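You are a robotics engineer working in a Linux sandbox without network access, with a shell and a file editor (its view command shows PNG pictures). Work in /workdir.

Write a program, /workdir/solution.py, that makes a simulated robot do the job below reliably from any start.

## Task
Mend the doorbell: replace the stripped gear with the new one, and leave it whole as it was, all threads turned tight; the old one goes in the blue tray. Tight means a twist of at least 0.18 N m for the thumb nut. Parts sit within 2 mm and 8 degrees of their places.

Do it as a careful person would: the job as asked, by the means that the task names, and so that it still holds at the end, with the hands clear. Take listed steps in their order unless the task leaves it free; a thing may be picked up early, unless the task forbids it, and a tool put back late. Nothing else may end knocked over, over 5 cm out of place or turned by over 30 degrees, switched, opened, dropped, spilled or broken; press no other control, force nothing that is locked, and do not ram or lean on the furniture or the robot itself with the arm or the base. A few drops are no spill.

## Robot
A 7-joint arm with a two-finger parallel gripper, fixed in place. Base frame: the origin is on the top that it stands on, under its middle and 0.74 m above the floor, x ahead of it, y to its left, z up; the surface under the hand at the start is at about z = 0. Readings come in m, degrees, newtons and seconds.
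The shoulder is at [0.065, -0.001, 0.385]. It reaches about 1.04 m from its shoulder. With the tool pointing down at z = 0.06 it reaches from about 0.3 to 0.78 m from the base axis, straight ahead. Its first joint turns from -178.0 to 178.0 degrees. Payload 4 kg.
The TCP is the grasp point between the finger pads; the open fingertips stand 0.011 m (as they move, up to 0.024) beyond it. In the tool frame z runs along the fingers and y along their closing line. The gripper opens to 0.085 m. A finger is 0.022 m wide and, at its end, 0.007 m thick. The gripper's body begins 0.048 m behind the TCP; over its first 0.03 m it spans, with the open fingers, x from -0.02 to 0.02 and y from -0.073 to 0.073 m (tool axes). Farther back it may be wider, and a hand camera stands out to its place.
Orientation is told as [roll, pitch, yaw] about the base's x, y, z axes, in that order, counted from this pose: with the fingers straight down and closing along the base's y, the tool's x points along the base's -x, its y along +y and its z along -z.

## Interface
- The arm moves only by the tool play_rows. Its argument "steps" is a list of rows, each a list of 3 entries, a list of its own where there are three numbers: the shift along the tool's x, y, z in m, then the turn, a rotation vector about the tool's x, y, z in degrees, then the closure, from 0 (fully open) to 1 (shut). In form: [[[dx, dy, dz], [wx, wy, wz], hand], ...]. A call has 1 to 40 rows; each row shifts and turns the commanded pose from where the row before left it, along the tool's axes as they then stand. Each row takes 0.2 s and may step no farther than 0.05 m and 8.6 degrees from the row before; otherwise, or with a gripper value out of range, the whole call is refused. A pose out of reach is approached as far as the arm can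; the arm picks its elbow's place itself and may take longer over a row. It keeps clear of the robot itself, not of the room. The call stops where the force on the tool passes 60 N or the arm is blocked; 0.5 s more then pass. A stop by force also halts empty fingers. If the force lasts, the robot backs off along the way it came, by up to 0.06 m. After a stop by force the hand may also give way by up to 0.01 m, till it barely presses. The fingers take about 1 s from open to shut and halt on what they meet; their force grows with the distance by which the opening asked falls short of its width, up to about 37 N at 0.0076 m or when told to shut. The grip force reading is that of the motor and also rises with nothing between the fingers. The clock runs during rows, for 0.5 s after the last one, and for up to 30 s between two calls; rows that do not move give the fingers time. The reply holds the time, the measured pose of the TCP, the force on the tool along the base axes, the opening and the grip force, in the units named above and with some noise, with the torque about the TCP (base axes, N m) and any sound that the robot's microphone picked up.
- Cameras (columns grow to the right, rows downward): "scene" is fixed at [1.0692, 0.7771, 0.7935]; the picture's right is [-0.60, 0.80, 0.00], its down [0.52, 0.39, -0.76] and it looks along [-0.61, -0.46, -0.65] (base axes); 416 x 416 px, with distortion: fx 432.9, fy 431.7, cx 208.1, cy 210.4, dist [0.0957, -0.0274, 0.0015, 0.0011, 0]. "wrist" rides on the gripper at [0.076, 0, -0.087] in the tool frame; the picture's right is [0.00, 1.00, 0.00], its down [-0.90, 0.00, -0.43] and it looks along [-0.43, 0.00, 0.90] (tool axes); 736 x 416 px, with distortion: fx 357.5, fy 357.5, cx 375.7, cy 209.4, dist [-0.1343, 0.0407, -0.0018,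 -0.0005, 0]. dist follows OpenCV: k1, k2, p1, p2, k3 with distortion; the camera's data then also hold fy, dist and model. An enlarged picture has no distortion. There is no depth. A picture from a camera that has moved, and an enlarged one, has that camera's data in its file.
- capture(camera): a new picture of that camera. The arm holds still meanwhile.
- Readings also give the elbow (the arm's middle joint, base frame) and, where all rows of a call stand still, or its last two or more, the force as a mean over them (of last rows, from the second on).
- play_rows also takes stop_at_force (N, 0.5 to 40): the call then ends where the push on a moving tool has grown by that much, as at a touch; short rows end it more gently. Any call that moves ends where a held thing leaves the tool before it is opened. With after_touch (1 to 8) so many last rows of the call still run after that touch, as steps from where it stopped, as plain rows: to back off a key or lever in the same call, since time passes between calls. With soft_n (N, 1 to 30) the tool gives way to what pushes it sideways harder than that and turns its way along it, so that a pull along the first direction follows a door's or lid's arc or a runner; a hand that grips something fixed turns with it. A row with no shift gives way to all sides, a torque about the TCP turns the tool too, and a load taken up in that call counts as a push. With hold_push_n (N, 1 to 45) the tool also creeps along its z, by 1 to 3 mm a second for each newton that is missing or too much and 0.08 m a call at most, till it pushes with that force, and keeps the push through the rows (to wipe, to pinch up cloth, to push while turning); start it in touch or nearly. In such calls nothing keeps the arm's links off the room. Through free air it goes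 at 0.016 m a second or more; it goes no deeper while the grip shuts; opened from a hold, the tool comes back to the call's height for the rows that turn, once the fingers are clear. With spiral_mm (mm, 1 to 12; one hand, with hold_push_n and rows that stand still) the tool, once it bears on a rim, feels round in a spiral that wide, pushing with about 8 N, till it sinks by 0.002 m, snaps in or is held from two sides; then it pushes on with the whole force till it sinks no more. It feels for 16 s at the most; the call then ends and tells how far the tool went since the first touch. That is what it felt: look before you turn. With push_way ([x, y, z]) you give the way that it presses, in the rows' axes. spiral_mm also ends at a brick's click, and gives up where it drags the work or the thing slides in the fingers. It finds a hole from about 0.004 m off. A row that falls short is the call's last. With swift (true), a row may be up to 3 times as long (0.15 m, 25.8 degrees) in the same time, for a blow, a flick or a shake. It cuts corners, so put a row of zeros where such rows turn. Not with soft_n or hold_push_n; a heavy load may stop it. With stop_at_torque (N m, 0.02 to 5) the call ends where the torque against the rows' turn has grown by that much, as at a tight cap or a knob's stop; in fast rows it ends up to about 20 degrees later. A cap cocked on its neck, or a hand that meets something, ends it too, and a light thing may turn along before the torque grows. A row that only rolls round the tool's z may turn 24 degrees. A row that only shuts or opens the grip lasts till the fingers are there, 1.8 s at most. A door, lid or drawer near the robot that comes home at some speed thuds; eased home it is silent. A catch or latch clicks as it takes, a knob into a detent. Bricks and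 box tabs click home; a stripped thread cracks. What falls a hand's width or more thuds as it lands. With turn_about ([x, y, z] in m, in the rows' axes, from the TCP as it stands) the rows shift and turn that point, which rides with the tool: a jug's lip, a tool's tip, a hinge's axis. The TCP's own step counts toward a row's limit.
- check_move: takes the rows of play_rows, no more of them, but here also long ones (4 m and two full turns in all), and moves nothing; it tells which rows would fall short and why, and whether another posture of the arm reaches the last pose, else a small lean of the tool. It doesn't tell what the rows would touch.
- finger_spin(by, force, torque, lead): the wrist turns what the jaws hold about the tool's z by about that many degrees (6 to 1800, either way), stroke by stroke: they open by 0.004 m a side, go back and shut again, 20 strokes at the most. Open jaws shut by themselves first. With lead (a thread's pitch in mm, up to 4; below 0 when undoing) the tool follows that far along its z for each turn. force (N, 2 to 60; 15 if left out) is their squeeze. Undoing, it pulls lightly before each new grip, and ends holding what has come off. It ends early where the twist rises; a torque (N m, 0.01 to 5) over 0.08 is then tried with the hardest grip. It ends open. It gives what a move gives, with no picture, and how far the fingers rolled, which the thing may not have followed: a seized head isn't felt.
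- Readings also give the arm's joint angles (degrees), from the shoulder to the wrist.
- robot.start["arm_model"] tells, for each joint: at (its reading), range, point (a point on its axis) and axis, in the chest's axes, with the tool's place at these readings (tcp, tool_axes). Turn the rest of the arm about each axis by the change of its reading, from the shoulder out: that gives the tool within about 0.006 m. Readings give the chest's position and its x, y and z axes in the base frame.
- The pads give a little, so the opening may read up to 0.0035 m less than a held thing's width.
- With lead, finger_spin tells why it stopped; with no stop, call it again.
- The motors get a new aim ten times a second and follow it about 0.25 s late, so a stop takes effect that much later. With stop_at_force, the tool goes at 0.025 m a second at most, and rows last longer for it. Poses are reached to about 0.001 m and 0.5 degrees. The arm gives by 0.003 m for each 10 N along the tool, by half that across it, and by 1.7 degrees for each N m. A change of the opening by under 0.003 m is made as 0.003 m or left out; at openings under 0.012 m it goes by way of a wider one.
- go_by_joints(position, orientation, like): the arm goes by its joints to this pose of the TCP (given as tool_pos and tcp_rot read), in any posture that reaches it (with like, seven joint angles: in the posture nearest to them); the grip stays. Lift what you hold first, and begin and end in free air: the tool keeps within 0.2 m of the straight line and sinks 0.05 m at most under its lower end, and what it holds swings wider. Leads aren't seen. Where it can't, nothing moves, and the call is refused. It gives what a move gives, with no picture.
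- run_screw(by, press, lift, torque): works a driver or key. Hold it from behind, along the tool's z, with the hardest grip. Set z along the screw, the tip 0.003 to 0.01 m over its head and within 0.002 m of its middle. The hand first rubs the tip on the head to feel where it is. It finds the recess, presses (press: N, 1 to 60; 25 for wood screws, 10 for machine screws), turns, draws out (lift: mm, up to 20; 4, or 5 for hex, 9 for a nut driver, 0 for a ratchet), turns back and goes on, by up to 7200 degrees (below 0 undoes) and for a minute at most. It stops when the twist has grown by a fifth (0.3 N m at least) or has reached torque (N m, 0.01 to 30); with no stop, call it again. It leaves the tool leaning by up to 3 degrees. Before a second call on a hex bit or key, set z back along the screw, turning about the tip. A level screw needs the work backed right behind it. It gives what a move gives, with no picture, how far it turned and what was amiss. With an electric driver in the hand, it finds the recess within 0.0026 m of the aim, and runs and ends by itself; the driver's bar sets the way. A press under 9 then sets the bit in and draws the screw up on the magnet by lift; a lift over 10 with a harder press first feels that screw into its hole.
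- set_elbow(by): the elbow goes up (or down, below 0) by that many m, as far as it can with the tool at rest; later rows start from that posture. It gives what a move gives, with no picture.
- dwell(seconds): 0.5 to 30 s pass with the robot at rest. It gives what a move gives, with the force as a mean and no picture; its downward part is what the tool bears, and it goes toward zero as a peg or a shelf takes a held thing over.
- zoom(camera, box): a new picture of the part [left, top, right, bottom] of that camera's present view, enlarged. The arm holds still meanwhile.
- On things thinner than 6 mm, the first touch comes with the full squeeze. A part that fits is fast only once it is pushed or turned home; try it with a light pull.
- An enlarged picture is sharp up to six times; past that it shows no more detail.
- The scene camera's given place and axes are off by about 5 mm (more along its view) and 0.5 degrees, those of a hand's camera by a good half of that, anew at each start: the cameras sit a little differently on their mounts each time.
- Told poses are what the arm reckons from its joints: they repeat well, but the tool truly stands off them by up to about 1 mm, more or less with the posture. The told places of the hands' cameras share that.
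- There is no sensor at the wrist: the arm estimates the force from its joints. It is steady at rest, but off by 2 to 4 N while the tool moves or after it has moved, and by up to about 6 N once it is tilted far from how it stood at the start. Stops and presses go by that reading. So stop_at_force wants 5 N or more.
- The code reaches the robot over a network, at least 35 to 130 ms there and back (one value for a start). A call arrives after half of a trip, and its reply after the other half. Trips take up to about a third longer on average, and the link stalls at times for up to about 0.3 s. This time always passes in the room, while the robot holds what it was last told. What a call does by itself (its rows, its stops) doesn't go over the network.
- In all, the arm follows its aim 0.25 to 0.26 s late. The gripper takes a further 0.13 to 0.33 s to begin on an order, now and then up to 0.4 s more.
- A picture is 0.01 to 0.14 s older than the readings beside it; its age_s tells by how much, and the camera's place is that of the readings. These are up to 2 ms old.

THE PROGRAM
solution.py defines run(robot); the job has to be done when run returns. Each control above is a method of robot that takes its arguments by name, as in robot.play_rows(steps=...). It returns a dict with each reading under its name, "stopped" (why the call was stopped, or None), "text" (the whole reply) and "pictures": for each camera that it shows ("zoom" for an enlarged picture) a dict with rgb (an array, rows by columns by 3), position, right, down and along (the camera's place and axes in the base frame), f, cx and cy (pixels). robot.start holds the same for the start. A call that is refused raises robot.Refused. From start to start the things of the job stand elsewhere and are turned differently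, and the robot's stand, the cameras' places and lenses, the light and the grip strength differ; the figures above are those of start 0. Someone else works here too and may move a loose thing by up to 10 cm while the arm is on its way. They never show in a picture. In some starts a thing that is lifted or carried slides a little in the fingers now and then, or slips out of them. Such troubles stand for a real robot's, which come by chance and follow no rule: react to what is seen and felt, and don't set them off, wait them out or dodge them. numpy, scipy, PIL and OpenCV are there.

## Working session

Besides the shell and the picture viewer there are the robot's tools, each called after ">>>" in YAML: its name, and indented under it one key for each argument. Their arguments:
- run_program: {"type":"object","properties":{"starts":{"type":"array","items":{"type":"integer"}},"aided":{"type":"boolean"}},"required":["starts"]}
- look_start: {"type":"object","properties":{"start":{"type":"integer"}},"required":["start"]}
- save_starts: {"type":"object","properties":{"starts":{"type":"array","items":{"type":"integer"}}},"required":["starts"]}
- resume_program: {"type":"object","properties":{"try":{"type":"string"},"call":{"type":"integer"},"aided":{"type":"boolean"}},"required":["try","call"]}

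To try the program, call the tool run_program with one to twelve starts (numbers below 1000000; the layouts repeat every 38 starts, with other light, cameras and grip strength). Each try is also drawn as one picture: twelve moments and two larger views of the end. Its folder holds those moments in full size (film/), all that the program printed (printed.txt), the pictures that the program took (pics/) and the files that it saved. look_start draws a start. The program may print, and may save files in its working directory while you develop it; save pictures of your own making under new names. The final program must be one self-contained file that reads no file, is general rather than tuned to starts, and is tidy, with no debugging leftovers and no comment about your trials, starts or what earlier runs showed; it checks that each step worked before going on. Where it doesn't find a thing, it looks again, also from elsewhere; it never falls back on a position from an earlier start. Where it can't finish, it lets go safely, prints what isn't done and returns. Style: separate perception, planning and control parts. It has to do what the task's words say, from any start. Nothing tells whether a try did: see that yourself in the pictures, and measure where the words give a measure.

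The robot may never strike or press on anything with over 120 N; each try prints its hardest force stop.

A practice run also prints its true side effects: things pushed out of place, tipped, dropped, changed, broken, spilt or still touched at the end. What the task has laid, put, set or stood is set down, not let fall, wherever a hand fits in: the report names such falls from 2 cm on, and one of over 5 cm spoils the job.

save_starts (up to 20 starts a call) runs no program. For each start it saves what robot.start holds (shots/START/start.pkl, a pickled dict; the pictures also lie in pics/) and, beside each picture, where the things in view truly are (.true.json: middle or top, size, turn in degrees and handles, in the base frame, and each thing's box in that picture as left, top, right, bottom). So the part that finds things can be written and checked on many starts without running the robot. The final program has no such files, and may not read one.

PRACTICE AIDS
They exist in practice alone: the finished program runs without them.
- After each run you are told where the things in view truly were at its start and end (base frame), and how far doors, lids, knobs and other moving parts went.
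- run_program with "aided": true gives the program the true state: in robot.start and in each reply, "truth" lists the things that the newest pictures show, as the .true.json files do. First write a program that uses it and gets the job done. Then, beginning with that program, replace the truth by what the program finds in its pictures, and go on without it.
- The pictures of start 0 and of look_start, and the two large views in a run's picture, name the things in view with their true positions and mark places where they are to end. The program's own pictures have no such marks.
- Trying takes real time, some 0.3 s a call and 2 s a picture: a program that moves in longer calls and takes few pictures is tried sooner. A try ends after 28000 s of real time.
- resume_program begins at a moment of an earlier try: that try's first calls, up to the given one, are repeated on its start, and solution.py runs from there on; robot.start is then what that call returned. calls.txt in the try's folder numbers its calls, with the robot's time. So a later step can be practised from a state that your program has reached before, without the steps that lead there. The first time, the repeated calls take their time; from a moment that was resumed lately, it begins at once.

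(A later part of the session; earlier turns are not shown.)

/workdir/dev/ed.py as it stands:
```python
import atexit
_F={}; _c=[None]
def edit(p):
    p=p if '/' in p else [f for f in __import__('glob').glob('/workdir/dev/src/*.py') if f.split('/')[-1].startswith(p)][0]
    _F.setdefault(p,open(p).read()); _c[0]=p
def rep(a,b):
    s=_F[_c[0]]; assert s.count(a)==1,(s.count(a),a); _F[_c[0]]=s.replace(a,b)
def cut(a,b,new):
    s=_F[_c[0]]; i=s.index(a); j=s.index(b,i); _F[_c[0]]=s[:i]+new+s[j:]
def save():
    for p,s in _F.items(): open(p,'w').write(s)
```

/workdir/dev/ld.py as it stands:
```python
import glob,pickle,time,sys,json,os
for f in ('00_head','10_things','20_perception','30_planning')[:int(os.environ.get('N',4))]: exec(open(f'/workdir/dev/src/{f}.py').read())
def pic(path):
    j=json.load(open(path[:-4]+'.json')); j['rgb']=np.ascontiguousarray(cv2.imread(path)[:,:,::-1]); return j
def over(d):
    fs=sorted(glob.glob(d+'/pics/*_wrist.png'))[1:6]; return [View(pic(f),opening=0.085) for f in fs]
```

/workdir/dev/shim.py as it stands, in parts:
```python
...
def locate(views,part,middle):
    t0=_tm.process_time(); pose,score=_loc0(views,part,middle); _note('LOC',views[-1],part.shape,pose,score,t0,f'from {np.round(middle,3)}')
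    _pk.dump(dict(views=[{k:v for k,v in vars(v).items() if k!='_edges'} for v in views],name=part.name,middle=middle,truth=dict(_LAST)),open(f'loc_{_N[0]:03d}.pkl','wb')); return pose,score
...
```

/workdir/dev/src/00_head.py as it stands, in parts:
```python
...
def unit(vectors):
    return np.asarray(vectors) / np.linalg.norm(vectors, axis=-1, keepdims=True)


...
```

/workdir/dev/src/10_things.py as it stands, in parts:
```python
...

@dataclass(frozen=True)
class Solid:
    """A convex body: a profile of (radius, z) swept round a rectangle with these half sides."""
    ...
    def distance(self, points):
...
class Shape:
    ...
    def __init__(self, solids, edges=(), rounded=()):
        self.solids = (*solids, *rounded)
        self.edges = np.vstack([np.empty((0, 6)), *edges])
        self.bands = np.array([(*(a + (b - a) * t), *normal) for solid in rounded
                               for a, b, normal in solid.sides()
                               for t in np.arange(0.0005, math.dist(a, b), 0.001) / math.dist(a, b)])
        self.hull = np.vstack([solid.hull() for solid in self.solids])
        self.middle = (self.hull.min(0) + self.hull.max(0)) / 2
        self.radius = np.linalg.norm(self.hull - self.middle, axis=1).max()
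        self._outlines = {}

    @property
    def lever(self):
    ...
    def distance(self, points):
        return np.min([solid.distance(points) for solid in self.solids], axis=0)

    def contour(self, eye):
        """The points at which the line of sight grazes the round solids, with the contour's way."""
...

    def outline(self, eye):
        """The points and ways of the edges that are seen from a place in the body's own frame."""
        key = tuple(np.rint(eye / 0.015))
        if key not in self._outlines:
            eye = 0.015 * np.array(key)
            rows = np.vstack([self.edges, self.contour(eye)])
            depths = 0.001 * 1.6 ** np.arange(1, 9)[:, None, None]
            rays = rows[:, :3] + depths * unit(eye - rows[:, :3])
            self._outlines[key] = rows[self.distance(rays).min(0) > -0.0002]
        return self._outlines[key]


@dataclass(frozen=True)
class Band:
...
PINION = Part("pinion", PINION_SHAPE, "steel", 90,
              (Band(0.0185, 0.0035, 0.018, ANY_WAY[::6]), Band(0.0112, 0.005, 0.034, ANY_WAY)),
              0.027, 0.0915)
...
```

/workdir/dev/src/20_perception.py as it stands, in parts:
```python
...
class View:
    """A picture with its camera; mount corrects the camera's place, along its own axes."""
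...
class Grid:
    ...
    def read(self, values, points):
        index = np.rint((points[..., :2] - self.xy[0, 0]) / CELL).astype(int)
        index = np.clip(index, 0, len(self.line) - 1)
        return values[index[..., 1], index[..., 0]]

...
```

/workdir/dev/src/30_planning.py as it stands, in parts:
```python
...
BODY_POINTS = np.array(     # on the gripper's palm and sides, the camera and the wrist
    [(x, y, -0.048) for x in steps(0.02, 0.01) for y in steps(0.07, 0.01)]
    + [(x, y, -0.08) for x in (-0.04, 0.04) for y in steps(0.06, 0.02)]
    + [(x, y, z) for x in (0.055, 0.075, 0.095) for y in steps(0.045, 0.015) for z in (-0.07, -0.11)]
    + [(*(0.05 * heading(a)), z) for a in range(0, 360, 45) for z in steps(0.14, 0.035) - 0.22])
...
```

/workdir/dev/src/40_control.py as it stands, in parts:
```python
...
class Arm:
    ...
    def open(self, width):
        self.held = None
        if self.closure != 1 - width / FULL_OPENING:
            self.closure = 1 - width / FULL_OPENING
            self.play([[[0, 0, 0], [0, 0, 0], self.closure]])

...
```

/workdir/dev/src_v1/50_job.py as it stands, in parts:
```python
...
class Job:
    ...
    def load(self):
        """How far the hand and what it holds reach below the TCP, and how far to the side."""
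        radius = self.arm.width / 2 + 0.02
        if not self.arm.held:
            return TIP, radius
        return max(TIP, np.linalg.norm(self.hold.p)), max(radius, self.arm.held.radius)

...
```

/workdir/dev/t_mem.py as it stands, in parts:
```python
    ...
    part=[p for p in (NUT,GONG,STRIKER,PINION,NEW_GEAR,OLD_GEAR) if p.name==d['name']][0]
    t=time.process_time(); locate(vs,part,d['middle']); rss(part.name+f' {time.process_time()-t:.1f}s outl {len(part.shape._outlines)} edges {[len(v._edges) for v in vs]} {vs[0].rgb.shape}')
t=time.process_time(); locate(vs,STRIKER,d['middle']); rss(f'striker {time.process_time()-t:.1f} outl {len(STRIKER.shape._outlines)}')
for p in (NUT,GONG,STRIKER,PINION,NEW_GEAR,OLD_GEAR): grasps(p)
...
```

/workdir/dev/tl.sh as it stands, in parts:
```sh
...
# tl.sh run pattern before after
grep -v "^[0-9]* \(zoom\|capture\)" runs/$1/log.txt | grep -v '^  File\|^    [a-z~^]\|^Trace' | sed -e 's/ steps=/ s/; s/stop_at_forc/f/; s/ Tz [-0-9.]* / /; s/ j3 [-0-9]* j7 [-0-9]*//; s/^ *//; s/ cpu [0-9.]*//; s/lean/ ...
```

```bash
cd /workdir && sed -n 460,490p runs/025_start25/log.txt | grep -v "zoom\|capture" | cut -c1-300; echo; sed -n 249,290p runs/025_start34/log.txt | grep -v "zoom\|capture" | cut -c1-330
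```

```text
    LOC striker [0.6922 0.3243 0.011 ] yaw 95.2 lean 178.5 score 0.130 from [0.694 0.324 0.027] cpu 13.8 ERR [0.3 1.2 1. ] yaw 0.2 truetilt 180
    GRASP striker lean 178 band 0 grip 0 plain False tilt 19 rest [ 60. 100.] wt -111 cpu 0.0
309 find/travel/_move/move steps=32 t 579.8 [0.6915, 0.3027, 0.086] [-1.2, -19.3, 95.7] F [0.8, 1.2, -0.4] Tz 0.03 w 0.0852 j3 -23 j7 -102  
310 <genexpr>/pick_up/find/open steps=1 t 582.1 [0.6926, 0.3019, 0.0862] [-1.2, -19.3, 95.7] F [-0.2, 1.6, 0.0] Tz 0.04 w 0.042 j3 -23 j7 -102  
    FIT striker [0.6927 0.3246 0.01  ] yaw 95.2 lean 178.5 score 0.149 d [0.5 0.4 0. ] cpu 0.1 ERR [0.8 1.5 0. ] yaw 0.2 truetilt 180
312 pick/settle/_move/move steps=1 t 583.0 [0.6937, 0.3024, 0.0861] [-1.2, -19.3, 95.7] F [-0.7, 1.8, -0.1] Tz -0.01 w 0.042 j3 -23 j7 -102  
313 pick/settle/_move/move steps=1 t 583.7 [0.6935, 0.3023, 0.0859] [-1.2, -19.3, 95.7] F [-0.8, 1.8, -0.2] Tz 0.0 w 0.042 j3 -23 j7 -102  
314 pick_up/pick/_feel/feel steps=16 stop_at_forc=8 t 587.5 [0.6926, 0.3232, 0.0269] [-1.4, -18.8, 95.7] F [-0.7, 0.1, 1.0] Tz 0.14 w 0.042 j3 -21 j7 -102  
315 <genexpr>/pick_up/pick/shut steps=1 t 588.8 [0.6926, 0.3227, 0.0268] [-1.4, -18.8, 95.7] F [-0.4, 0.0, 0.7] Tz 0.19 w 0.028 j3 -21 j7 -102  
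        TRUE red striker (0.693, 0.323, 0.005) -84.0 180 0.0
    FIT striker [0.6933 0.3245 0.01  ] yaw 95.6 lean 178.5 score 0.118 d [ 0.6 -0.1 -0. ] cpu 0.1 ERR [0.4 1.5 0. ] yaw -0.4 truetilt 180
317 pick_up/pick/_feel/feel steps=15 stop_at_forc=12 t 592.5 [0.6931, 0.3237, 0.0845] [-1.3, -18.8, 95.8] F [-1.8, 1.9, -1.2] Tz 0.08 w 0.028 j3 -21 j7 -104  
        TRUE red striker (0.693, 0.324, 0.063) -84.0 180 0.058
318 set_down/travel/_move/move steps=17 t 597.3 [0.6647, 0.2847, 0.1066] [0.4, 60.0, 125.7] F [0.0, 0.5, -1.8] Tz 0.43 w 0.028 j3 16 j7 -122  
        TRUE red striker (0.677, 0.267, 0.102) -52.0 101 0.06
    FIT striker [0.6755 0.2716 0.1028] yaw 126.1 lean 101.6 score 0.198 d [ 1.1 -0.2  1.2] cpu 1.0 ERR [ 1.3  0.6 -0.2] yaw -1.9 truetilt 101
    FIT striker [0.6753 0.272  0.1035] yaw 126.2 lean 100.3 score 0.174 d [-0.2  0.3  0.9] cpu 0.0 ERR [1.1 0.9 0.6] yaw -1.8 truetilt 101
320 park/set_down/_move/move steps=1 t 599.1 [0.6648, 0.2844, 0.1062] [-0.6, 60.0, 125.3] F [0.7, 0.8, -0.9] Tz 0.26 w 0.028 j3 16 j7 -122  
        TRUE red striker (0.678, 0.267, 0.102) -54.0 101 0.06
321 park/set_down/_feel/feel steps=18 stop_at_forc=6 t 603.2 [0.6658, 0.2843, 0.0461] [-0.6, 59.9, 125.2] F [0.3, -0.7, -2.0] Tz 0.51 w 0.028 j3 16 j7 -124 STOP stopped in row 18: the force on the tool changed by as much as was asked; the commanded pose now lies on the row's line, as far along as th
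        TRUE red striker (0.678, 0.267, 0.042) -55.0 101 0.0
322 set_down/release/let_go/open steps=1 t 604.3 [0.665, 0.2842, 0.0461] [-0.4, 60.0, 125.5] F [0.3, -0.6, -0.7] Tz 0.35 w 0.042 j3 16 j7 -124  
        TRUE red striker (0.703, 0.23, 0.005) -55.0 180 0.0
323 release/rise/_move/move steps=3 t 605.4 [0.6515, 0.2911, 0.0614] [0.8, 61.7, 124.4] F [-0.1, -0.4, -0.4] Tz 0.43 w 0.042 j3 17 j7 -123 STOP stopped in row 3: the force on the tool passed its limit at 60 N (the readings are from after the stop); the commanded pose is now the measured one {'stops 
    SAY Trying again, as the arm didn't get through.
324 persist/recover/let_go/open steps=1 t 606.5 [0.6511, 0.2909, 0.0613] [1.0, 61.6, 124.7] F [0.9, -1.8, -0.7] Tz 0.25 w 0.056 j3 17 j7 -123  {'stops so far': '1, the hardest at 60 N'}
325 persist/recover/_feel/feel steps=8 stop_at_forc=20 t 608.6 [0.6515, 0.2919, 0.0921] [0.9, 61.6, 124.7] F [0.0, 0.4, -0.9] Tz 0.18 w 0.056 j3 17 j7 -122  {'stops so far': '1, the hardest at 60 N'}
    GRASP striker lean 0 band 0 grip 180 plain True tilt 0 rest [0. 0.] wt -80 cpu 0.0

    SAY Trying again, as the striker slipped out of the fingers.
170 persist/recover/let_go/open steps=1 t 330.8 [0.5948, -0.247, 0.141] [0.0, 53.2, -135.3] F [-0.8, -1.7, -3.6] Tz -0.08 w 0.03 j3 27 j7 -35  
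171 persist/recover/_feel/feel steps=8 stop_at_forc=20 t 333.1 [0.5945, -0.2462, 0.1705] [0.0, 53.2, -135.2] F [-1.2, -0.9, -4.1] Tz -0.28 w 0.03 j3 28 j7 -37  
172 guesses/search/look_round/open steps=1 t 334.7 [0.595, -0.2463, 0.1707] [-0.1, 53.2, -135.2] F [-0.8, -0.7, -3.7] Tz -0.13 w 0.0848 j3 28 j7 -37  
173 stances/travel/_move/move steps=16 t 338.6 [0.5949, -0.2468, 0.1702] [0.4, 0.0, -60.5] F [1.7, 0.1, -3.1] Tz 0.01 w 0.0848 j3 42 j7 -10  
175 stances/travel/_move/move steps=9 t 341.2 [0.5953, -0.2463, 0.1699] [0.0, 0.0, -132.6] F [2.2, 0.6, -0.7] Tz 0.06 w 0.0848 j3 57 j7 -76  
177 stances/travel/_move/move steps=9 t 343.7 [0.5948, -0.2465, 0.1697] [-0.1, 0.0, 155.3] F [0.7, -2.8, -1.6] Tz -0.06 w 0.0848 j3 68 j7 -143  
179 stances/travel/_move/move steps=9 t 345.9 [0.5953, -0.2461, 0.1692] [0.2, 0.0, 117.0] F [1.1, -2.3, -2.1] Tz -0.04 w 0.0848 j3 100 j7 -176  {'out of reach, approached as far as the arm can': 'row 6 (row 6: joint 7 at its end (1 is at the shoulder); short by 0.0 m and 8.0 degrees)'}
181 stances/travel/_move/move steps=11 t 346.9 [0.5953, -0.2461, 0.1696] [0.1, -0.1, 117.1] F [1.0, -2.4, -1.9] Tz -0.05 w 0.0848 j3 100 j7 -176  {'out of reach, approached as far as the arm can': 'row 1 (row 1: joint 7 at its end (1 is at the shoulder); short by 0.0 m and 8.0 degrees)'}
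183 stances/travel/_move/move steps=2 t 348.2 [0.5402, -0.1796, 0.1497] [-0.5, 0.1, 112.1] F [2.1, -1.6, -0.9] Tz -0.08 w 0.0848 j3 98 j7 -172  
    SAY Trying again, as the arm didn't get through.
184 persist/recover/_feel/feel steps=8 stop_at_forc=20 t 350.4 [0.5408, -0.1794, 0.1798] [-0.3, -0.1, 112.1] F [2.2, -0.4, -3.0] Tz -0.03 w 0.0848 j3 100 j7 -173  
185 stances/travel/_move/move steps=12 t 351.6 [0.54, -0.1791, 0.1785] [-0.2, 0.0, 108.8] F [1.4, -0.4, -1.5] Tz 0.07 w 0.0848 j3 111 j7 -175  {'out of reach, approached as far as the arm can': 'row 1 (row 1: joint 7 at its end (1 is at the shoulder); short by 0.001 m and 5.0 degrees)'}
187 stances/travel/_move/move steps=3 t 352.6 [0.5402, -0.179, 0.1792] [-0.3, 0.0, 108.9] F [1.0, -1.1, -1.8] Tz 0.06 w 0.0848 j3 111 j7 -175  {'out of reach, approached as far as the arm can': 'row 1 (row 1: joint 7 at its end (1 is at the shoulder); short by 0.003 m and 7.0 degrees)'}
189 stances/travel/_move/move steps=7 t 354.8 [0.5399, -0.1797, 0.1699] [-0.1, -0.3, 159.8] F [2.8, 0.6, -1.1] Tz -0.03 w 0.0848 j3 96 j7 -126  
191 stances/travel/_move/move steps=9 t 357.4 [0.54, -0.1796, 0.1698] [-0.1, -0.2, -128.3] F [1.7, -1.7, -1.3] Tz -0.18 w 0.0848 j3 92 j7 -54  
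193 stances/travel/_move/move steps=9 t 359.9 [0.5401, -0.1798, 0.1698] [0.2, 0.0, -56.4] F [0.9, -0.4, -1.1] Tz -0.05 w 0.0848 j3 86 j7 16  
195 stances/travel/_move/move steps=3 t 361.5 [0.6361, -0.1735, 0.1491] [-0.5, 0.0, -77.1] F [0.5, 0.5, -0.5] Tz 0.09 w 0.0848 j3 86 j7 -21  
197 stances/travel/_move/move steps=15 t 365.3 [0.6361, -0.1737, 0.1494] [0.0, -0.1, 163.2] F [2.2, -1.9, -0.8] Tz -0.12 w 0.0848 j3 91 j7 -139  
199 stances/travel/_move/move steps=15 t 367.1 [0.6366, -0.1733, 0.1501] [-0.1, 0.0, 126.9] F [0.7, -0.5, -0.6] Tz -0.09 w 0.0848 j3 98 j7 -175  {'out of reach, approached as far as the arm can': 'row 5 (row 5: joint 7 at its end (1 is at the shoulder); short by 0.0 m and 4.0 degrees)'}
    LOC striker [ 0.6362 -0.1728  0.001 ] yaw 106.3 lean 0.8 score 0.190 from [ 0.636 -0.174  0.01 ] cpu 13.7 ERR [0.2 0.1 0.9] yaw -0.7 truetilt 0
    LOC striker [ 0.6361 -0.1726  0.0021] yaw 106.4 lean 0.6 score 0.194 from [ 0.636 -0.174  0.027] cpu 13.7 ERR [0.2 0.4 2.1] yaw -0.6 truetilt 0
    GRASP none striker
201 stances/travel/_move/move steps=6 t 395.5 [0.6351, -0.1742, 0.1507] [-0.1, 0.1, 126.9] F [1.1, -0.5, -0.7] Tz -0.01 w 0.0848 j3 98 j7 -175  {'out of reach, approached as far as the arm can': 'row 1 (row 1: joint 7 at its end (1 is at the shoulder); short by 0.036 m and 8.0 degrees)'}
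    SAY Trying again, as the arm didn't get through.
202 persist/recover/_feel/feel steps=8 stop_at_forc=20 t 397.9 [0.6353, -0.1713, 0.1799] [-0.1, 0.1, 127.4] F [2.1, 0.7, -2.2] Tz 0.04 w 0.0848 j3 98 j7 -175  
203 stances/travel/_move/move steps=14 t 398.8 [0.6352, -0.1714, 0.1796] [-0.1, 0.0, 127.4] F [2.2, 0.8, -2.2] Tz 0.05 w 0.0848 j3 98 j7 -175  {'out of reach, approached as far as the arm can': 'row 1 (row 1: joint 7 at its end (1 is at the shoulder); short by 0.002 m and 8.0 degrees)'}
205 stances/travel/_move/move steps=5 t 399.8 [0.6352, -0.1714, 0.1797] [-0.1, 0.1, 127.4] F [2.2, 0.6, -2.3] Tz 0.02 w 0.0848 j3 98 j7 -175  {'out of reach, approached as far as the arm can': 'row 1 (row 1: joint 7 at its end (1 is at the shoulder); short by 0.002 m and 7.0 degrees)'}
```

```bash
cd /workdir && for s in 34 35 36 37; do echo "== $s"; grep -n "SAY\|INJECT\|GRASP none\|LOC" runs/025_start$s/log.txt | sed 's/  */ /g; s/from \[[^]]*\]//; s/Trying again, as//; s/cpu [0-9.]*//' | cut -c1-150 | tail -n +3; done | sed -n 14,140p
```

```text
305: LOC striker [ 0.6361 -0.1732 0.001 ] yaw 106.7 lean 0.3 score 0.189   ERR [ 0.1 -0.2 1. ] yaw -0.3 truetilt 0
306: GRASP none striker
308: SAY  the arm didn't get through.
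326: LOC striker [ 0.6354 -0.1731 0.002 ] yaw 106.7 lean 1.1 score 0.192   ERR [-0.5 -0. 2. ] yaw -0.3 truetilt 0
327: LOC striker [ 0.6354 -0.173 0.001 ] yaw 106.7 lean 0.9 score 0.190   ERR [-0.5 -0. 1. ] yaw -0.3 truetilt 0
328: GRASP none striker
330: SAY  the arm didn't get through.
348: LOC striker [ 0.6361 -0.1733 0.0017] yaw 106.2 lean 0.9 score 0.191   ERR [ 0.2 -0.3 1.7] yaw -0.8 truetilt 0
349: LOC striker [ 0.6357 -0.1731 0.0015] yaw 106.7 lean 0.3 score 0.190   ERR [-0.3 -0.1 1.4] yaw -0.3 truetilt 0
350: GRASP none striker
== 35
163: INJECT N gong
167: SAY  the gong slipped out of the fingers.
190: LOC gong [2.567e-01 5.134e-01 5.000e-04] yaw -0.2 lean 0.8 score 0.156   ERR [-0.6 0.2 0.5] yaw -0.2 truetilt 0
191: LOC gong [0.2551 0.5149 0.0007] yaw 0.0 lean 3.6 score 0.141   ERR [-0.8 1. 0.7] yaw 0.0 truetilt 0
237: INJECT F striker
243: SAY  the striker slipped out of the fingers.
263: LOC striker [0.344 0.459 0.0093] yaw -58.3 lean 177.9 score 0.130   ERR [-0.2 -0.1 -0.7] yaw 0.7 truetilt 180
264: LOC striker [0.3444 0.4588 0.0087] yaw 121.8 lean 177.8 score 0.129   ERR [ 0.2 -0.2 -1.3] yaw 0.8 truetilt 180
265: GRASP none striker
282: LOC striker [0.3443 0.4585 0.0091] yaw -58.7 lean 178.9 score 0.129   ERR [ 0.3 -0.6 -0.9] yaw 0.3 truetilt 180
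283: LOC striker [0.3438 0.459 0.0095] yaw 121.4 lean 177.6 score 0.129   ERR [-0.4 -0.1 -0.5] yaw 0.4 truetilt 180
284: GRASP none striker
301: LOC striker [0.3449 0.4583 0.0094] yaw 121.3 lean 178.7 score 0.130   ERR [ 0.8 -0.8 -0.6] yaw 0.3 truetilt 180
302: LOC striker [0.3438 0.4583 0.0099] yaw 121.7 lean 179.0 score 0.130   ERR [-0.2 -0.8 -0. ] yaw 0.7 truetilt 180
303: GRASP none striker
320: LOC striker [0.3448 0.4587 0.009 ] yaw 121.7 lean 178.5 score 0.130   ERR [ 0.7 -0.4 -1. ] yaw 0.7 truetilt 180
321: LOC striker [0.3448 0.4586 0.0087] yaw 121.6 lean 178.5 score 0.129   ERR [ 0.7 -0.4 -1.2] yaw 0.6 truetilt 180
322: GRASP none striker
329: LOC striker [0.6004 0.625 0.0116] yaw 70.0 lean 52.7 score 0.048   ERR [260.4 166. 9.7] yaw -51.0 truetilt 180
330: LOC striker [0.6109 0.6318 0.0343] yaw 68.8 lean 48.2 score 0.049   ERR [270.6 172.7 32.6] yaw -52.2 truetilt 180
== 36
111: INJECT F thumb nut
115: SAY  the thumb nut slipped out of the fingers.
135: LOC nut [ 6.909e-01 -2.346e-01 -2.000e-04] yaw -9.0 lean 0.0 score 0.188   ERR [ 0.9 -0.6 0.3] yaw -1.0 truetilt 0
136: LOC nut [ 0.6911 -0.2338 0.0036] yaw -7.5 lean 1.1 score 0.151   ERR [0.9 0.2 4.1] yaw 0.5 truetilt 0
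181: INJECT N gong
185: SAY  the gong slipped out of the fingers.
208: LOC gong [ 0.5372 -0.0022 0.0105] yaw 0.1 lean 12.2 score 0.189   ERR [ 1. -0.5 -0.1] yaw 0.1 truetilt 12
209: LOC gong [ 0.5387 -0.0014 0.009 ] yaw -0.0 lean 12.2 score 0.189   ERR [ 2.1 0.2 -1.5] yaw -0.0 truetilt 12
284: INJECT F striker
289: SAY  the striker slipped out of the fingers.
309: LOC striker [ 0.5041 -0.1983 0.0112] yaw 79.0 lean 17.5 score 0.209   ERR [ 1. -0.3 0. ] yaw 0.0 truetilt 18
310: LOC striker [ 0.5041 -0.1983 0.0102] yaw 79.1 lean 17.8 score 0.201   ERR [ 1. -0.3 -1. ] yaw 0.1 truetilt 18
379: INJECT L pinion
383: SAY  the pinion slipped out of the fingers.
400: INJECT N pinion
404: SAY  the pinion slipped out of the fingers.
424: LOC pinion [0.4077 0.0393 0.0239] yaw 32.2 lean 67.2 score 0.019   ERR [-258.7 105.6 16.4] yaw -12.8 truetilt 0
425: LOC pinion [0.426 0.0593 0.0518] yaw -62.0 lean 112.4 score 0.029   ERR [-256.1 111.4 35.5] yaw -17.0 truetilt 0
432: LOC pinion [ 6.752e-01 -5.990e-02 5.000e-04] yaw 45.0 lean 0.7 score 0.183   ERR [ 1. -0.9 0. ] yaw 0.0 truetilt 0
433: LOC pinion [ 0.6789 -0.0434 0.0298] yaw -152.2 lean 123.9 score 0.041   ERR [ 0.1 7.3 11.4] yaw -17.2 truetilt 0
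478: INJECT N stripped gear
482: SAY  the stripped gear slipped out of the fingers.
502: LOC gear [ 0.1308 -0.0954 -0.0019] yaw 7.1 lean 18.8 score 0.019   ERR [-285.6 -91.4 -6.1] yaw -10.9 truetilt 0
503: LOC gear [ 0.1235 -0.0934 0.0269] yaw -2.9 lean 65.1 score 0.014   ERR [-292.8 -86.8 20.5] yaw -20.9 truetilt 0
510: LOC gear [ 0.418 -0.0025 0.0034] yaw 17.9 lean 0.8 score 0.222   ERR [ 1. 0.4 -0.6] yaw -0.1 truetilt 0
511: LOC gear [ 0.4163 -0.0077 0.0166] yaw 15.8 lean 9.5 score 0.054   ERR [-1. -4.1 12.5] yaw -2.2 truetilt 0
552: SAY  the stripped gear slipped out of the fingers.
572: LOC gear [ 0.6255 -0.0131 -0.0008] yaw 18.2 lean 1.2 score 0.199   ERR [ 0.5 -0.1 -0.8] yaw -0.8 truetilt 0
573: LOC gear [ 0.6253 -0.0111 0.0054] yaw 18.8 lean 0.9 score 0.160   ERR [0.3 1.8 5.4] yaw -0.2 truetilt 0
676: INJECT L striker
680: SAY  the striker slipped out of the fingers.
700: LOC striker [ 0.6582 -0.3145 0.0013] yaw 87.6 lean 0.9 score 0.182   ERR [ 1.1 -0.5 1.2] yaw -0.4 truetilt 0
701: LOC striker [ 0.6597 -0.3145 0.0022] yaw 88.2 lean 0.6 score 0.185   ERR [ 2.7 -0.5 2.2] yaw 0.2 truetilt 0
743: INJECT L gong
747: SAY  the gong slipped out of the fingers.
767: LOC gong [5.281e-01 5.360e-02 5.000e-04] yaw 0.0 lean 0.6 score 0.178   ERR [ 1.1 -0.6 0.5] yaw 0.0 truetilt 0
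768: LOC gong [0.5117 0.0532 0.0036] yaw 1.0 lean 23.2 score 0.105   ERR [-6.2 -0.5 1.8] yaw -0.0 truetilt 0
786: INJECT N gong
790: SAY  the gong slipped out of the fingers.
810: LOC gong [0.5365 0.0093 0.0095] yaw -0.0 lean 11.9 score 0.190   ERR [ 1.8 -1.3 -0.9] yaw 0.0 truetilt 11
811: LOC gong [0.536 0.009 0.0097] yaw -0.3 lean 12.0 score 0.190   ERR [ 1.3 -1.5 -0.8] yaw -0.3 truetilt 11
883: INJECT L thumb nut
887: SAY  the thumb nut slipped out of the fingers.
907: LOC nut [ 7.053e-01 -2.495e-01 -4.000e-04] yaw 2.3 lean 0.0 score 0.189   ERR [ 0.3 -0.5 0. ] yaw 0.3 truetilt 0
908: LOC nut [ 0.7064 -0.2514 0.0073] yaw 3.7 lean 23.9 score 0.087   ERR [0.3 2.5 6.7] yaw 1.7 truetilt 0
926: INJECT F thumb nut
933: SAY  the thumb nut slipped out of the fingers.
954: LOC nut [ 0.6329 -0.1901 0.0061] yaw 17.8 lean 72.5 score 0.049   ERR [-414.7 568.6 491.8] yaw -9.2 truetilt 90
955: LOC nut [ 0.6159 -0.1908 0.0467] yaw 73.3 lean 108.9 score 0.047   ERR [-431.8 567.9 524.6] yaw -13.7 truetilt 90
962: LOC nut [ 0.3241 -0.1691 0.0122] yaw 83.5 lean 94.5 score 0.064   ERR [-743.4 602.4 493.2] yaw -3.5 truetilt 90
963: LOC nut [ 0.32 -0.1668 0.0348] yaw -8.3 lean 3.4 score 0.059   ERR [-736. 600.9 529.3] yaw -5.3 truetilt 90
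970: LOC nut [0.4713 0.0162 0.0122] yaw -5.2 lean 8.9 score 0.032   ERR [-583. 783.9 506.5] yaw -2.2 truetilt 90
971: LOC nut [0.4704 0.0162 0.0095] yaw -5.0 lean 9.0 score 0.031   ERR [-583.9 784.1 503.8] yaw -2.0 truetilt 90
988: LOC nut [ 0.6304 -0.1927 0.0057] yaw 23.7 lean 71.9 score 0.054   ERR [-417.2 565.9 491.6] yaw -3.3 truetilt 90
989: LOC nut [ 0.6163 -0.1905 0.0464] yaw 73.1 lean 108.9 score 0.048   ERR [-431.4 568.2 524.3] yaw -13.9 truetilt 90
996: LOC nut [0.4337 0.1577 0.0143] yaw -30.5 lean 80.4 score 0.005   ERR [-613.7 933.4 498.3] yaw 2.5 truetilt 90
997: LOC nut [0.4252 0.169 0.0339] yaw -40.2 lean 87.0 score 0.005   ERR [-621.9 944.7 516.5] yaw -7.2 truetilt 90
1004: LOC nut [ 0.9991 -0.4117 0.0185] yaw 123.2 lean 148.0 score 0.061   ERR [-61.7 359.8 489.9] yaw 6.2 truetilt 90
1005: LOC nut [ 1.0033 -0.421 0.0262] yaw 70.0 lean 103.9 score 0.055   ERR [-62.8 352.7 505.2] yaw 13.0 truetilt 90
1022: LOC nut [ 0.6344 -0.1959 -0.0051] yaw -0.5 lean 14.3 score 0.048   ERR [-419.3 573.1 489. ] yaw 2.5 truetilt 90
1023: LOC nut [ 0.6349 -0.189 0.0484] yaw 56.1 lean 104.1 score 0.045   ERR [-429.6 586.6 527.3] yaw -0.9 truetilt 90
1030: LOC nut [0.4321 0.1649 0.0309] yaw -46.0 lean 91.6 score 0.004   ERR [-615.1 940.6 512.6] yaw -13.0 truetilt 90
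1031: LOC nut [0.4327 0.1648 0.0306] yaw -44.1 lean 89.1 score 0.005   ERR [-614.5 940.6 512.8] yaw -11.1 truetilt 90
1038: LOC nut [ 1.0095 -0.3133 0.0291] yaw 57.4 lean 148.7 score 0.069   ERR [-51.1 458.3 500.4] yaw 0.4 truetilt 90
1039: LOC nut [ 1.0255 -0.3072 0.0318] yaw 33.2 lean 77.5 score 0.050   ERR [-42.1 463.4 516.4] yaw 6.2 truetilt 90
1056: LOC nut [ 0.6302 -0.1932 0.0067] yaw 21.1 lean 73.5 score 0.048   ERR [-417.2 565.5 492.2] yaw -5.9 truetilt 90
1057: LOC nut [ 0.6163 -0.1918 0.0467] yaw 66.0 lean 110.5 score 0.046   ERR [-431.5 567. 524.3] yaw 9.0 truetilt 90
1064: LOC nut [ 0.7551 -0.7425 0.0144] yaw 13.0 lean 42.5 score 0.087   ERR [-295. 18.5 505.5] yaw -14.0 truetilt 90
1065: LOC nut [ 0.7508 -0.7444 0.0105] yaw -9.7 lean 13.6 score 0.037   ERR [-308.1 23. 504.6] yaw -6.7 truetilt 90
1072: LOC nut [ 0.4951 -0.0648 -0.0005] yaw -3.5 lean 34.6 score 0.037   ERR [-555.2 706.5 491.7] yaw -0.5 truetilt 90
1073: LOC nut [ 0.4876 -0.0597 0.0324] yaw 34.9 lean 71.1 score 0.047   ERR [-560. 699. 518.5] yaw 7.9 truetilt 90
1090: LOC nut [ 0.4446 0.1694 -0.009 ] yaw 0.7 lean 27.3 score 0.005   ERR [-615.6 940.3 484.1] yaw 3.7 truetilt 90
1091: LOC nut [0.4388 0.1757 0.0252] yaw -50.2 lean 92.2 score 0.004   ERR [-626.2 934. 506.7] yaw 12.8 truetilt 90
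1098: LOC nut [ 0.6327 -0.1972 -0.0142] yaw -0.0 lean 10.9 score 0.044   ERR [-421.4 571.3 480. ] yaw 3.0 truetilt 90
1099: LOC nut [ 0.6333 -0.1901 0.0485] yaw 56.0 lean 104.8 score 0.043   ERR [-431.1 585.5 527.3] yaw -1.0 truetilt 90
1106: LOC nut [ 0.089 -0.0321 0.0109] yaw 20.0 lean 45.0 score 0.024   ERR [-959.1 731. 501.7] yaw -7.0 truetilt 90
1107: LOC nut [ 0.0772 -0.0495 0.0374] yaw -178.5 lean 131.6 score 0.070   ERR [-969.5 717.5 511.1] yaw 4.5 truetilt 90
1108: SAY Stopped, as the thumb nut wasn't found within reach. Not done: screw on the thumb nut
== 37
165: INJECT F gong
170: SAY  the gong slipped out of the fingers.
193: LOC gong [ 0.5052 -0.1052 0.0115] yaw -0.1 lean 11.8 score 0.149   ERR [0.5 0.5 1. ] yaw -0.1 truetilt 11
194: LOC gong [ 0.5043 -0.1041 0.0104] yaw -0.3 lean 11.3 score 0.150   ERR [-0.2 1.3 0. ] yaw -0.3 truetilt 11
265: INJECT N striker
269: SAY  the striker slipped out of the fingers.
289: LOC striker [ 0.6687 -0.2095 0.021 ] yaw 45.2 lean 1.1 score 0.184   ERR [-0.2 1.4 2. ] yaw 0.2 truetilt 0
290: LOC striker [ 0.6687 -0.2095 0.0203] yaw 45.1 lean 1.1 score 0.186   ERR [-0.2 1.4 1.3] yaw 0.1 truetilt 0
360: INJECT N pinion
364: SAY  the pinion slipped out of the fingers.
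384: LOC pinion [ 0.6191 -0.0492 0.0206] yaw 42.5 lean 0.5 score 0.190   ERR [-0. 0.8 1.1] yaw -0.5 truetilt 0
385: LOC pinion [ 0.6364 -0.0465 0.0486] yaw -114.6 lean 119.1 score 0.040   ERR [ 8. 0. 12.] yaw 22.4 truetilt 0
522: INJECT L striker
526: SAY  the striker slipped out of the fingers.
546: LOC striker [ 0.6928 -0.2757 0.001 ] yaw 53.6 lean 0.3 score 0.162   ERR [0.8 0.3 0.9] yaw -0.4 truetilt 0
547: LOC striker [ 0.6918 -0.2757 0.001 ] yaw 53.7 lean 0.3 score 0.161   ERR [-0.2 0.3 1. ] yaw -0.3 truetilt 0
```

```bash
cd /workdir && cat dev/mont.py; ls runs/025_start34/pics | tail -12; ls runs/025_start35/pics | tail -30 | tr '\n' ' '; ls runs/025_start25/pics | tail -12 | tr '\n' ' '; head -12 runs/025_start25/log.txt | cut -c1-150
```

```text
import sys,cv2,numpy as np
out,cols,scale=sys.argv[1],int(sys.argv[2]),float(sys.argv[3])
ims=[cv2.imread(f) for f in sys.argv[4:]]
ims=[cv2.resize(i,None,fx=scale,fy=scale,interpolation=cv2.INTER_CUBIC if scale>1 else cv2.INTER_AREA) for i in ims]
h=max(i.shape[0] for i in ims);w=max(i.shape[1] for i in ims)
o=[]
for i,f in zip(ims,sys.argv[4:]):
    c=np.zeros((h,w,3),np.uint8);c[:i.shape[0],:i.shape[1]]=i
    cv2.putText(c,'/'.join(f.split('/')[-3::2]),(3,12),0,0.4,(0,255,255),1);o.append(c)
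while len(o)%cols:o.append(np.zeros((h,w,3),np.uint8))
cv2.imwrite(out,np.vstack([np.hstack(o[k:k+cols]) for k in range(0,len(o),cols)]))
282_wrist.json
282_wrist.png
284_wrist.json
284_wrist.png
286_wrist.json
286_wrist.png
288_zoom.json
288_zoom.png
290_zoom.json
290_zoom.png
292_zoom.json
292_zoom.png
248_wrist.json 248_wrist.png 250_zoom.json 250_zoom.png 252_zoom.json 252_zoom.png 254_zoom.json 254_zoom.png 257_wrist.json 257_wrist.png 259_wrist.json 259_wrist.png 261_wrist.json 261_wrist.png 263_wrist.json 263_wrist.png 265_wrist.json 265_wrist.png 267_zoom.json 267_zoom.png 269_zoom.json 269_zoom.png 271_zoom.json 271_zoom.png 274_zoom.json 274_zoom.png 276_zoom.json 276_zoom.png 278_zoom.json 278_zoom.png 380_wrist.json 380_wrist.png 382_wrist.json 382_wrist.png 384_wrist.json 384_wrist.png 386_zoom.json 386_zoom.png 388_zoom.json 388_zoom.png 390_zoom.json 390_zoom.png         TRUE new gear (0.72, 0.196, 0.004) 86.0 0 0.0
        TRUE brass gong (0.59, 0.41, 0.059) -180.0 0 0.036
        TRUE thumb nut (0.59, 0.41, 0.094) -180.0 0 0.082
        TRUE leaflet (0.44, 0.059, 0.133) 166.0 0 0.0
1 stances/travel/_move/move steps=11 t 2.9 [0.5696, 0.3874, 0.3293] [-0.2, 0.4, 73.5] F [0.4, 1.9, -1.9] Tz 0.25 w 0.0852 j3 28 j7 -134  
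        TRUE blue tray (0.36, 0.39, 0.013) 176.0 0 0.0
2 capture survey/find_bell/look_round/wide
3 stances/travel/_move/move steps=10 t 5.5 [0.5695, 0.3869, 0.3305] [0.0, 0.0, 145.1] F [-0.9, 0.3, -1.3] Tz 0.09 w 0.0852 j3 15 j7 -67  
4 capture survey/find_bell/look_round/wide
5 stances/travel/_move/move steps=9 t 7.9 [0.5689, 0.3869, 0.3302] [0.0, 0.0, -142.8] F [-0.2, 1.5, -2.2] Tz 0.33 w 0.0852 j3 1 j7 0  
6 capture survey/find_bell/look_round/wide
7 stances/travel/_move/move steps=9 t 10.3 [0.5694, 0.3869, 0.3306] [0.2, 0.2, -70.6] F [-1.7, 1.5, -0.8] Tz 0.28 w 0.0852 j3 -11 j7 69  
```

```bash
cd /workdir && python dev/mont.py dev/a.png 2 0.9 runs/025_start34/pics/288_zoom.png runs/025_start34/pics/284_wrist.png runs/025_start35/pics/267_zoom.png runs/025_start35/pics/261_wrist.png runs/025_start25/pics/376_wrist.png runs/025_start25/pics/380_wrist.png; grep -n "TRUE" runs/025_start25/log.txt | awk -F'TRUE' '{print $2}' | sort -k1,2 -s | awk '{k=$1" "$2; l[k]=$0} END{for(k in l)print l[k]}'; sed -n 486,500p runs/025_start25/log.txt | cut -c1-200
```

```text
 steel pinion (0.59, 0.411, 0.039) -179.0 0 0.027
 new gear (0.619, 0.41, 0.031) 90.0 0 0.027
 red striker (0.703, 0.23, 0.005) -55.0 180 0.0
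 thumb nut (0.59, 0.27, 0.012) -88.0 0 0.0
 leaflet (0.44, 0.059, 0.133) 166.0 0 0.0
 brass gong (0.486, 0.252, 0.023) -179.0 0 0.0
 blue tray (0.359, 0.39, 0.013) 176.0 0 0.0
 stripped gear (0.359, 0.392, 0.008) -107.0 0 0.004
323 release/rise/_move/move steps=3 t 605.4 [0.6515, 0.2911, 0.0614] [0.8, 61.7, 124.4] F [-0.1, -0.4, -0.4] Tz 0.43 w 0.042 j3 17 j7 -123 STOP stopped in row 3: the force on the tool passed its limit
    SAY Trying again, as the arm didn't get through.
324 persist/recover/let_go/open steps=1 t 606.5 [0.6511, 0.2909, 0.0613] [1.0, 61.6, 124.7] F [0.9, -1.8, -0.7] Tz 0.25 w 0.056 j3 17 j7 -123  {'stops so far': '1, the hardest at 60 N'}
325 persist/recover/_feel/feel steps=8 stop_at_forc=20 t 608.6 [0.6515, 0.2919, 0.0921] [0.9, 61.6, 124.7] F [0.0, 0.4, -0.9] Tz 0.18 w 0.056 j3 17 j7 -122  {'stops so far': '1, the hardest at 60 N'}
    GRASP striker lean 0 band 0 grip 180 plain True tilt 0 rest [0. 0.] wt -80 cpu 0.0
326 find/travel/_move/move steps=10 t 611.4 [0.6803, 0.2686, 0.0817] [0.1, 0.1, 124.2] F [-0.4, 1.0, -0.6] Tz 0.14 w 0.056 j3 -13 j7 -86  {'stops so far': '1, the hardest at 60 N'}
327 <genexpr>/pick_up/find/open steps=1 t 612.5 [0.6799, 0.2688, 0.0825] [0.1, 0.1, 124.2] F [-0.8, 0.5, -0.8] Tz 0.15 w 0.042 j3 -13 j7 -86  {'stops so far': '1, the hardest at 60 N'}
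328 zoom pick_up/find/sight/close
    FIT striker [0.6757 0.2693 0.    ] yaw 126.0 lean 0.0 score 0.015 d [-3.6  1.7  0. ] cpu 0.1 ERR [-27.3  39.3   0. ] yaw 1.0 truetilt 180
329 guesses/search/look_round/open steps=1 t 614.7 [0.6799, 0.2688, 0.0824] [0.1, 0.1, 124.2] F [-0.8, 0.5, -0.8] Tz 0.14 w 0.0848 j3 -13 j7 -86  {'stops so far': '1, the hardest at 60 N'}
330 stances/travel/_move/move steps=8 t 616.8 [0.6795, 0.2684, 0.1711] [0.1, 0.2, 59.2] F [0.7, 1.6, 0.0] Tz 0.13 w 0.0848 j3 -2 j7 -145  {'stops so far': '1, the hardest at 60 N'}
331 capture guesses/search/look_round/wide
332 stances/travel/_move/move steps=9 t 619.2 [0.6795, 0.2682, 0.1711] [0.2, -0.1, 131.6] F [-1.3, 1.3, 0.5] Tz 0.36 w 0.0848 j3 -16 j7 -78  {'stops so far': '1, the hardest at 60 N'}
333 capture guesses/search/look_round/wide
334 stances/travel/_move/move steps=9 t 621.6 [0.6793, 0.2685, 0.171] [0.2, 0.2, -156.3] F [-0.5, 1.7, -1.9] Tz 0.17 w 0.0848 j3 -29 j7 -11  {'stops so far': '1, the hardest at 60 N'}
```

View /workdir/dev/a.png

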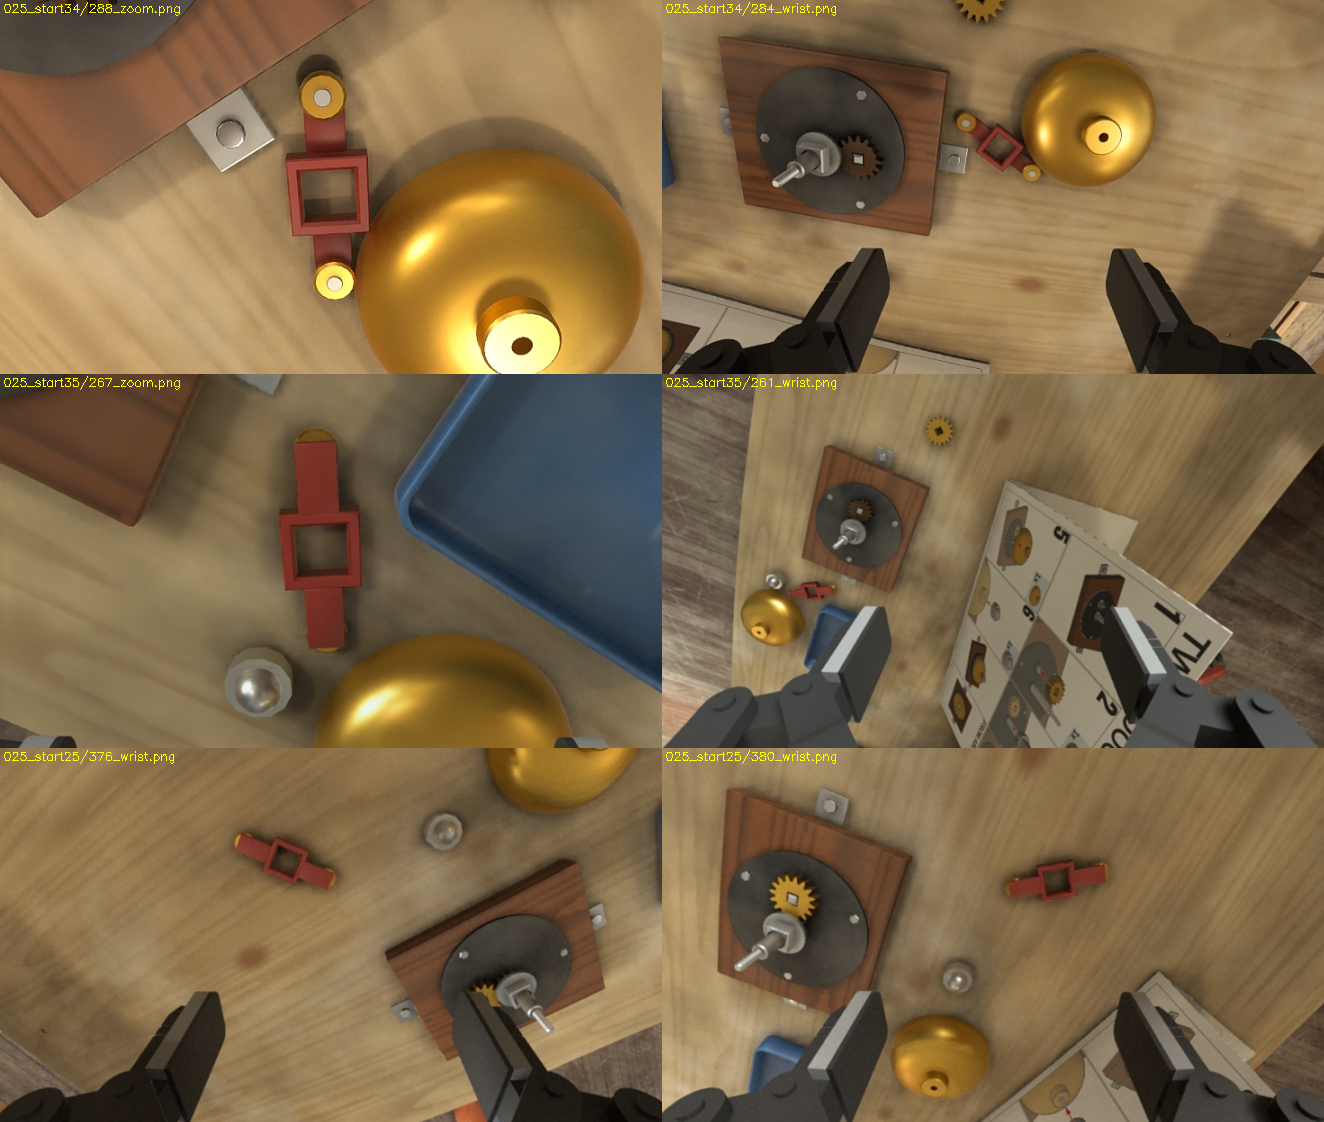

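```bash
cd /workdir
cat > /tmp/e.py <<'E'
exec(open('/workdir/dev/ed.py').read())
edit('10')
rep("""        self._outlines = {}

""","""
""")
cut("    def outline(self, eye):","@dataclass(frozen=True)\nclass Band",'''    def outline(self, eye):
        """The points and ways of the edges that are seen from a place in the body's own frame."""
        return self.outline_from(*(0.015 * np.rint(eye / 0.015)))

    @functools.lru_cache(maxsize=400)
    def outline_from(self, *eye):
        rows = np.vstack([self.edges, self.contour(np.array(eye))])
        depths = 0.001 * 1.6 ** np.arange(1, 9)[:, None, None]
        rays = rows[:, :3] + depths * unit(eye - rows[:, :3])
        return rows[self.distance(rays).min(0) > -0.0002]


''')
save()
E
python /tmp/e.py; sed -i 's/ outl {len(part.shape._outlines)}//; s/ outl {len(STRIKER.shape._outlines)}//' dev/t_mem.py; python dev/t_mem.py | tail -8; OMP_NUM_THREADS=1 OPENBLAS_NUM_THREADS=1 python - <<'E'
exec(open('/workdir/dev/ld.py').read())
cv2.setNumThreads(1)
import cProfile,pstats
fs=sorted(glob.glob('runs/025_start28/loc_*.pkl'))
d=pickle.load(open(fs[3],'rb')); vs=[]
for v in d['views']:
    o=View.__new__(View); o.__dict__.update(v); o._edges={}; vs.append(o)
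pr=cProfile.Profile(); pr.enable(); locate(vs,PINION,d['middle']); pr.disable()
pstats.Stats(pr).sort_stats('tottime').print_stats(8)
E
```

```text
2.768736479
gong 7.2s edges [5, 5, 5] (416, 736, 3) 186408 kB peak 202392 kB anon 129356 kB thr 4
pinion 15.9s edges [5, 5, 5] (416, 736, 3) 207920 kB peak 207920 kB anon 150868 kB thr 4
pinion 18.2s edges [7, 6, 7] (416, 736, 3) 221588 kB peak 221588 kB anon 164536 kB thr 4
pinion 17.4s edges [6, 6, 6] (416, 736, 3) 220384 kB peak 221476 kB anon 163332 kB thr 4
pinion 18.5s edges [5, 4, 4] (416, 736, 3) 220400 kB peak 221476 kB anon 163348 kB thr 4
striker 29.3 229000 kB peak 229000 kB anon 171948 kB thr 4
grasps 236164 kB peak 236164 kB anon 179112 kB thr 4
         3075140 function calls (3066182 primitive calls) in 12.965 seconds

   Ordered by: internal time
   List reduced from 173 to 8 due to restriction <8>

   ncalls  tottime  percall  cumtime  percall filename:lineno(function)
     9438    3.823    0.000    3.823    0.000 {remap}
   106141    3.245    0.000    3.245    0.000 {method 'reduce' of 'numpy.ufunc' objects}
    14925    1.797    0.000    4.964    0.000 <string>:52(distance)
     9438    0.896    0.000   12.682    0.001 <string>:70(support)
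    28314    0.258    0.000    0.275    0.000 <string>:28(slopes)
       40    0.232    0.006    0.232    0.006 {GaussianBlur}
```

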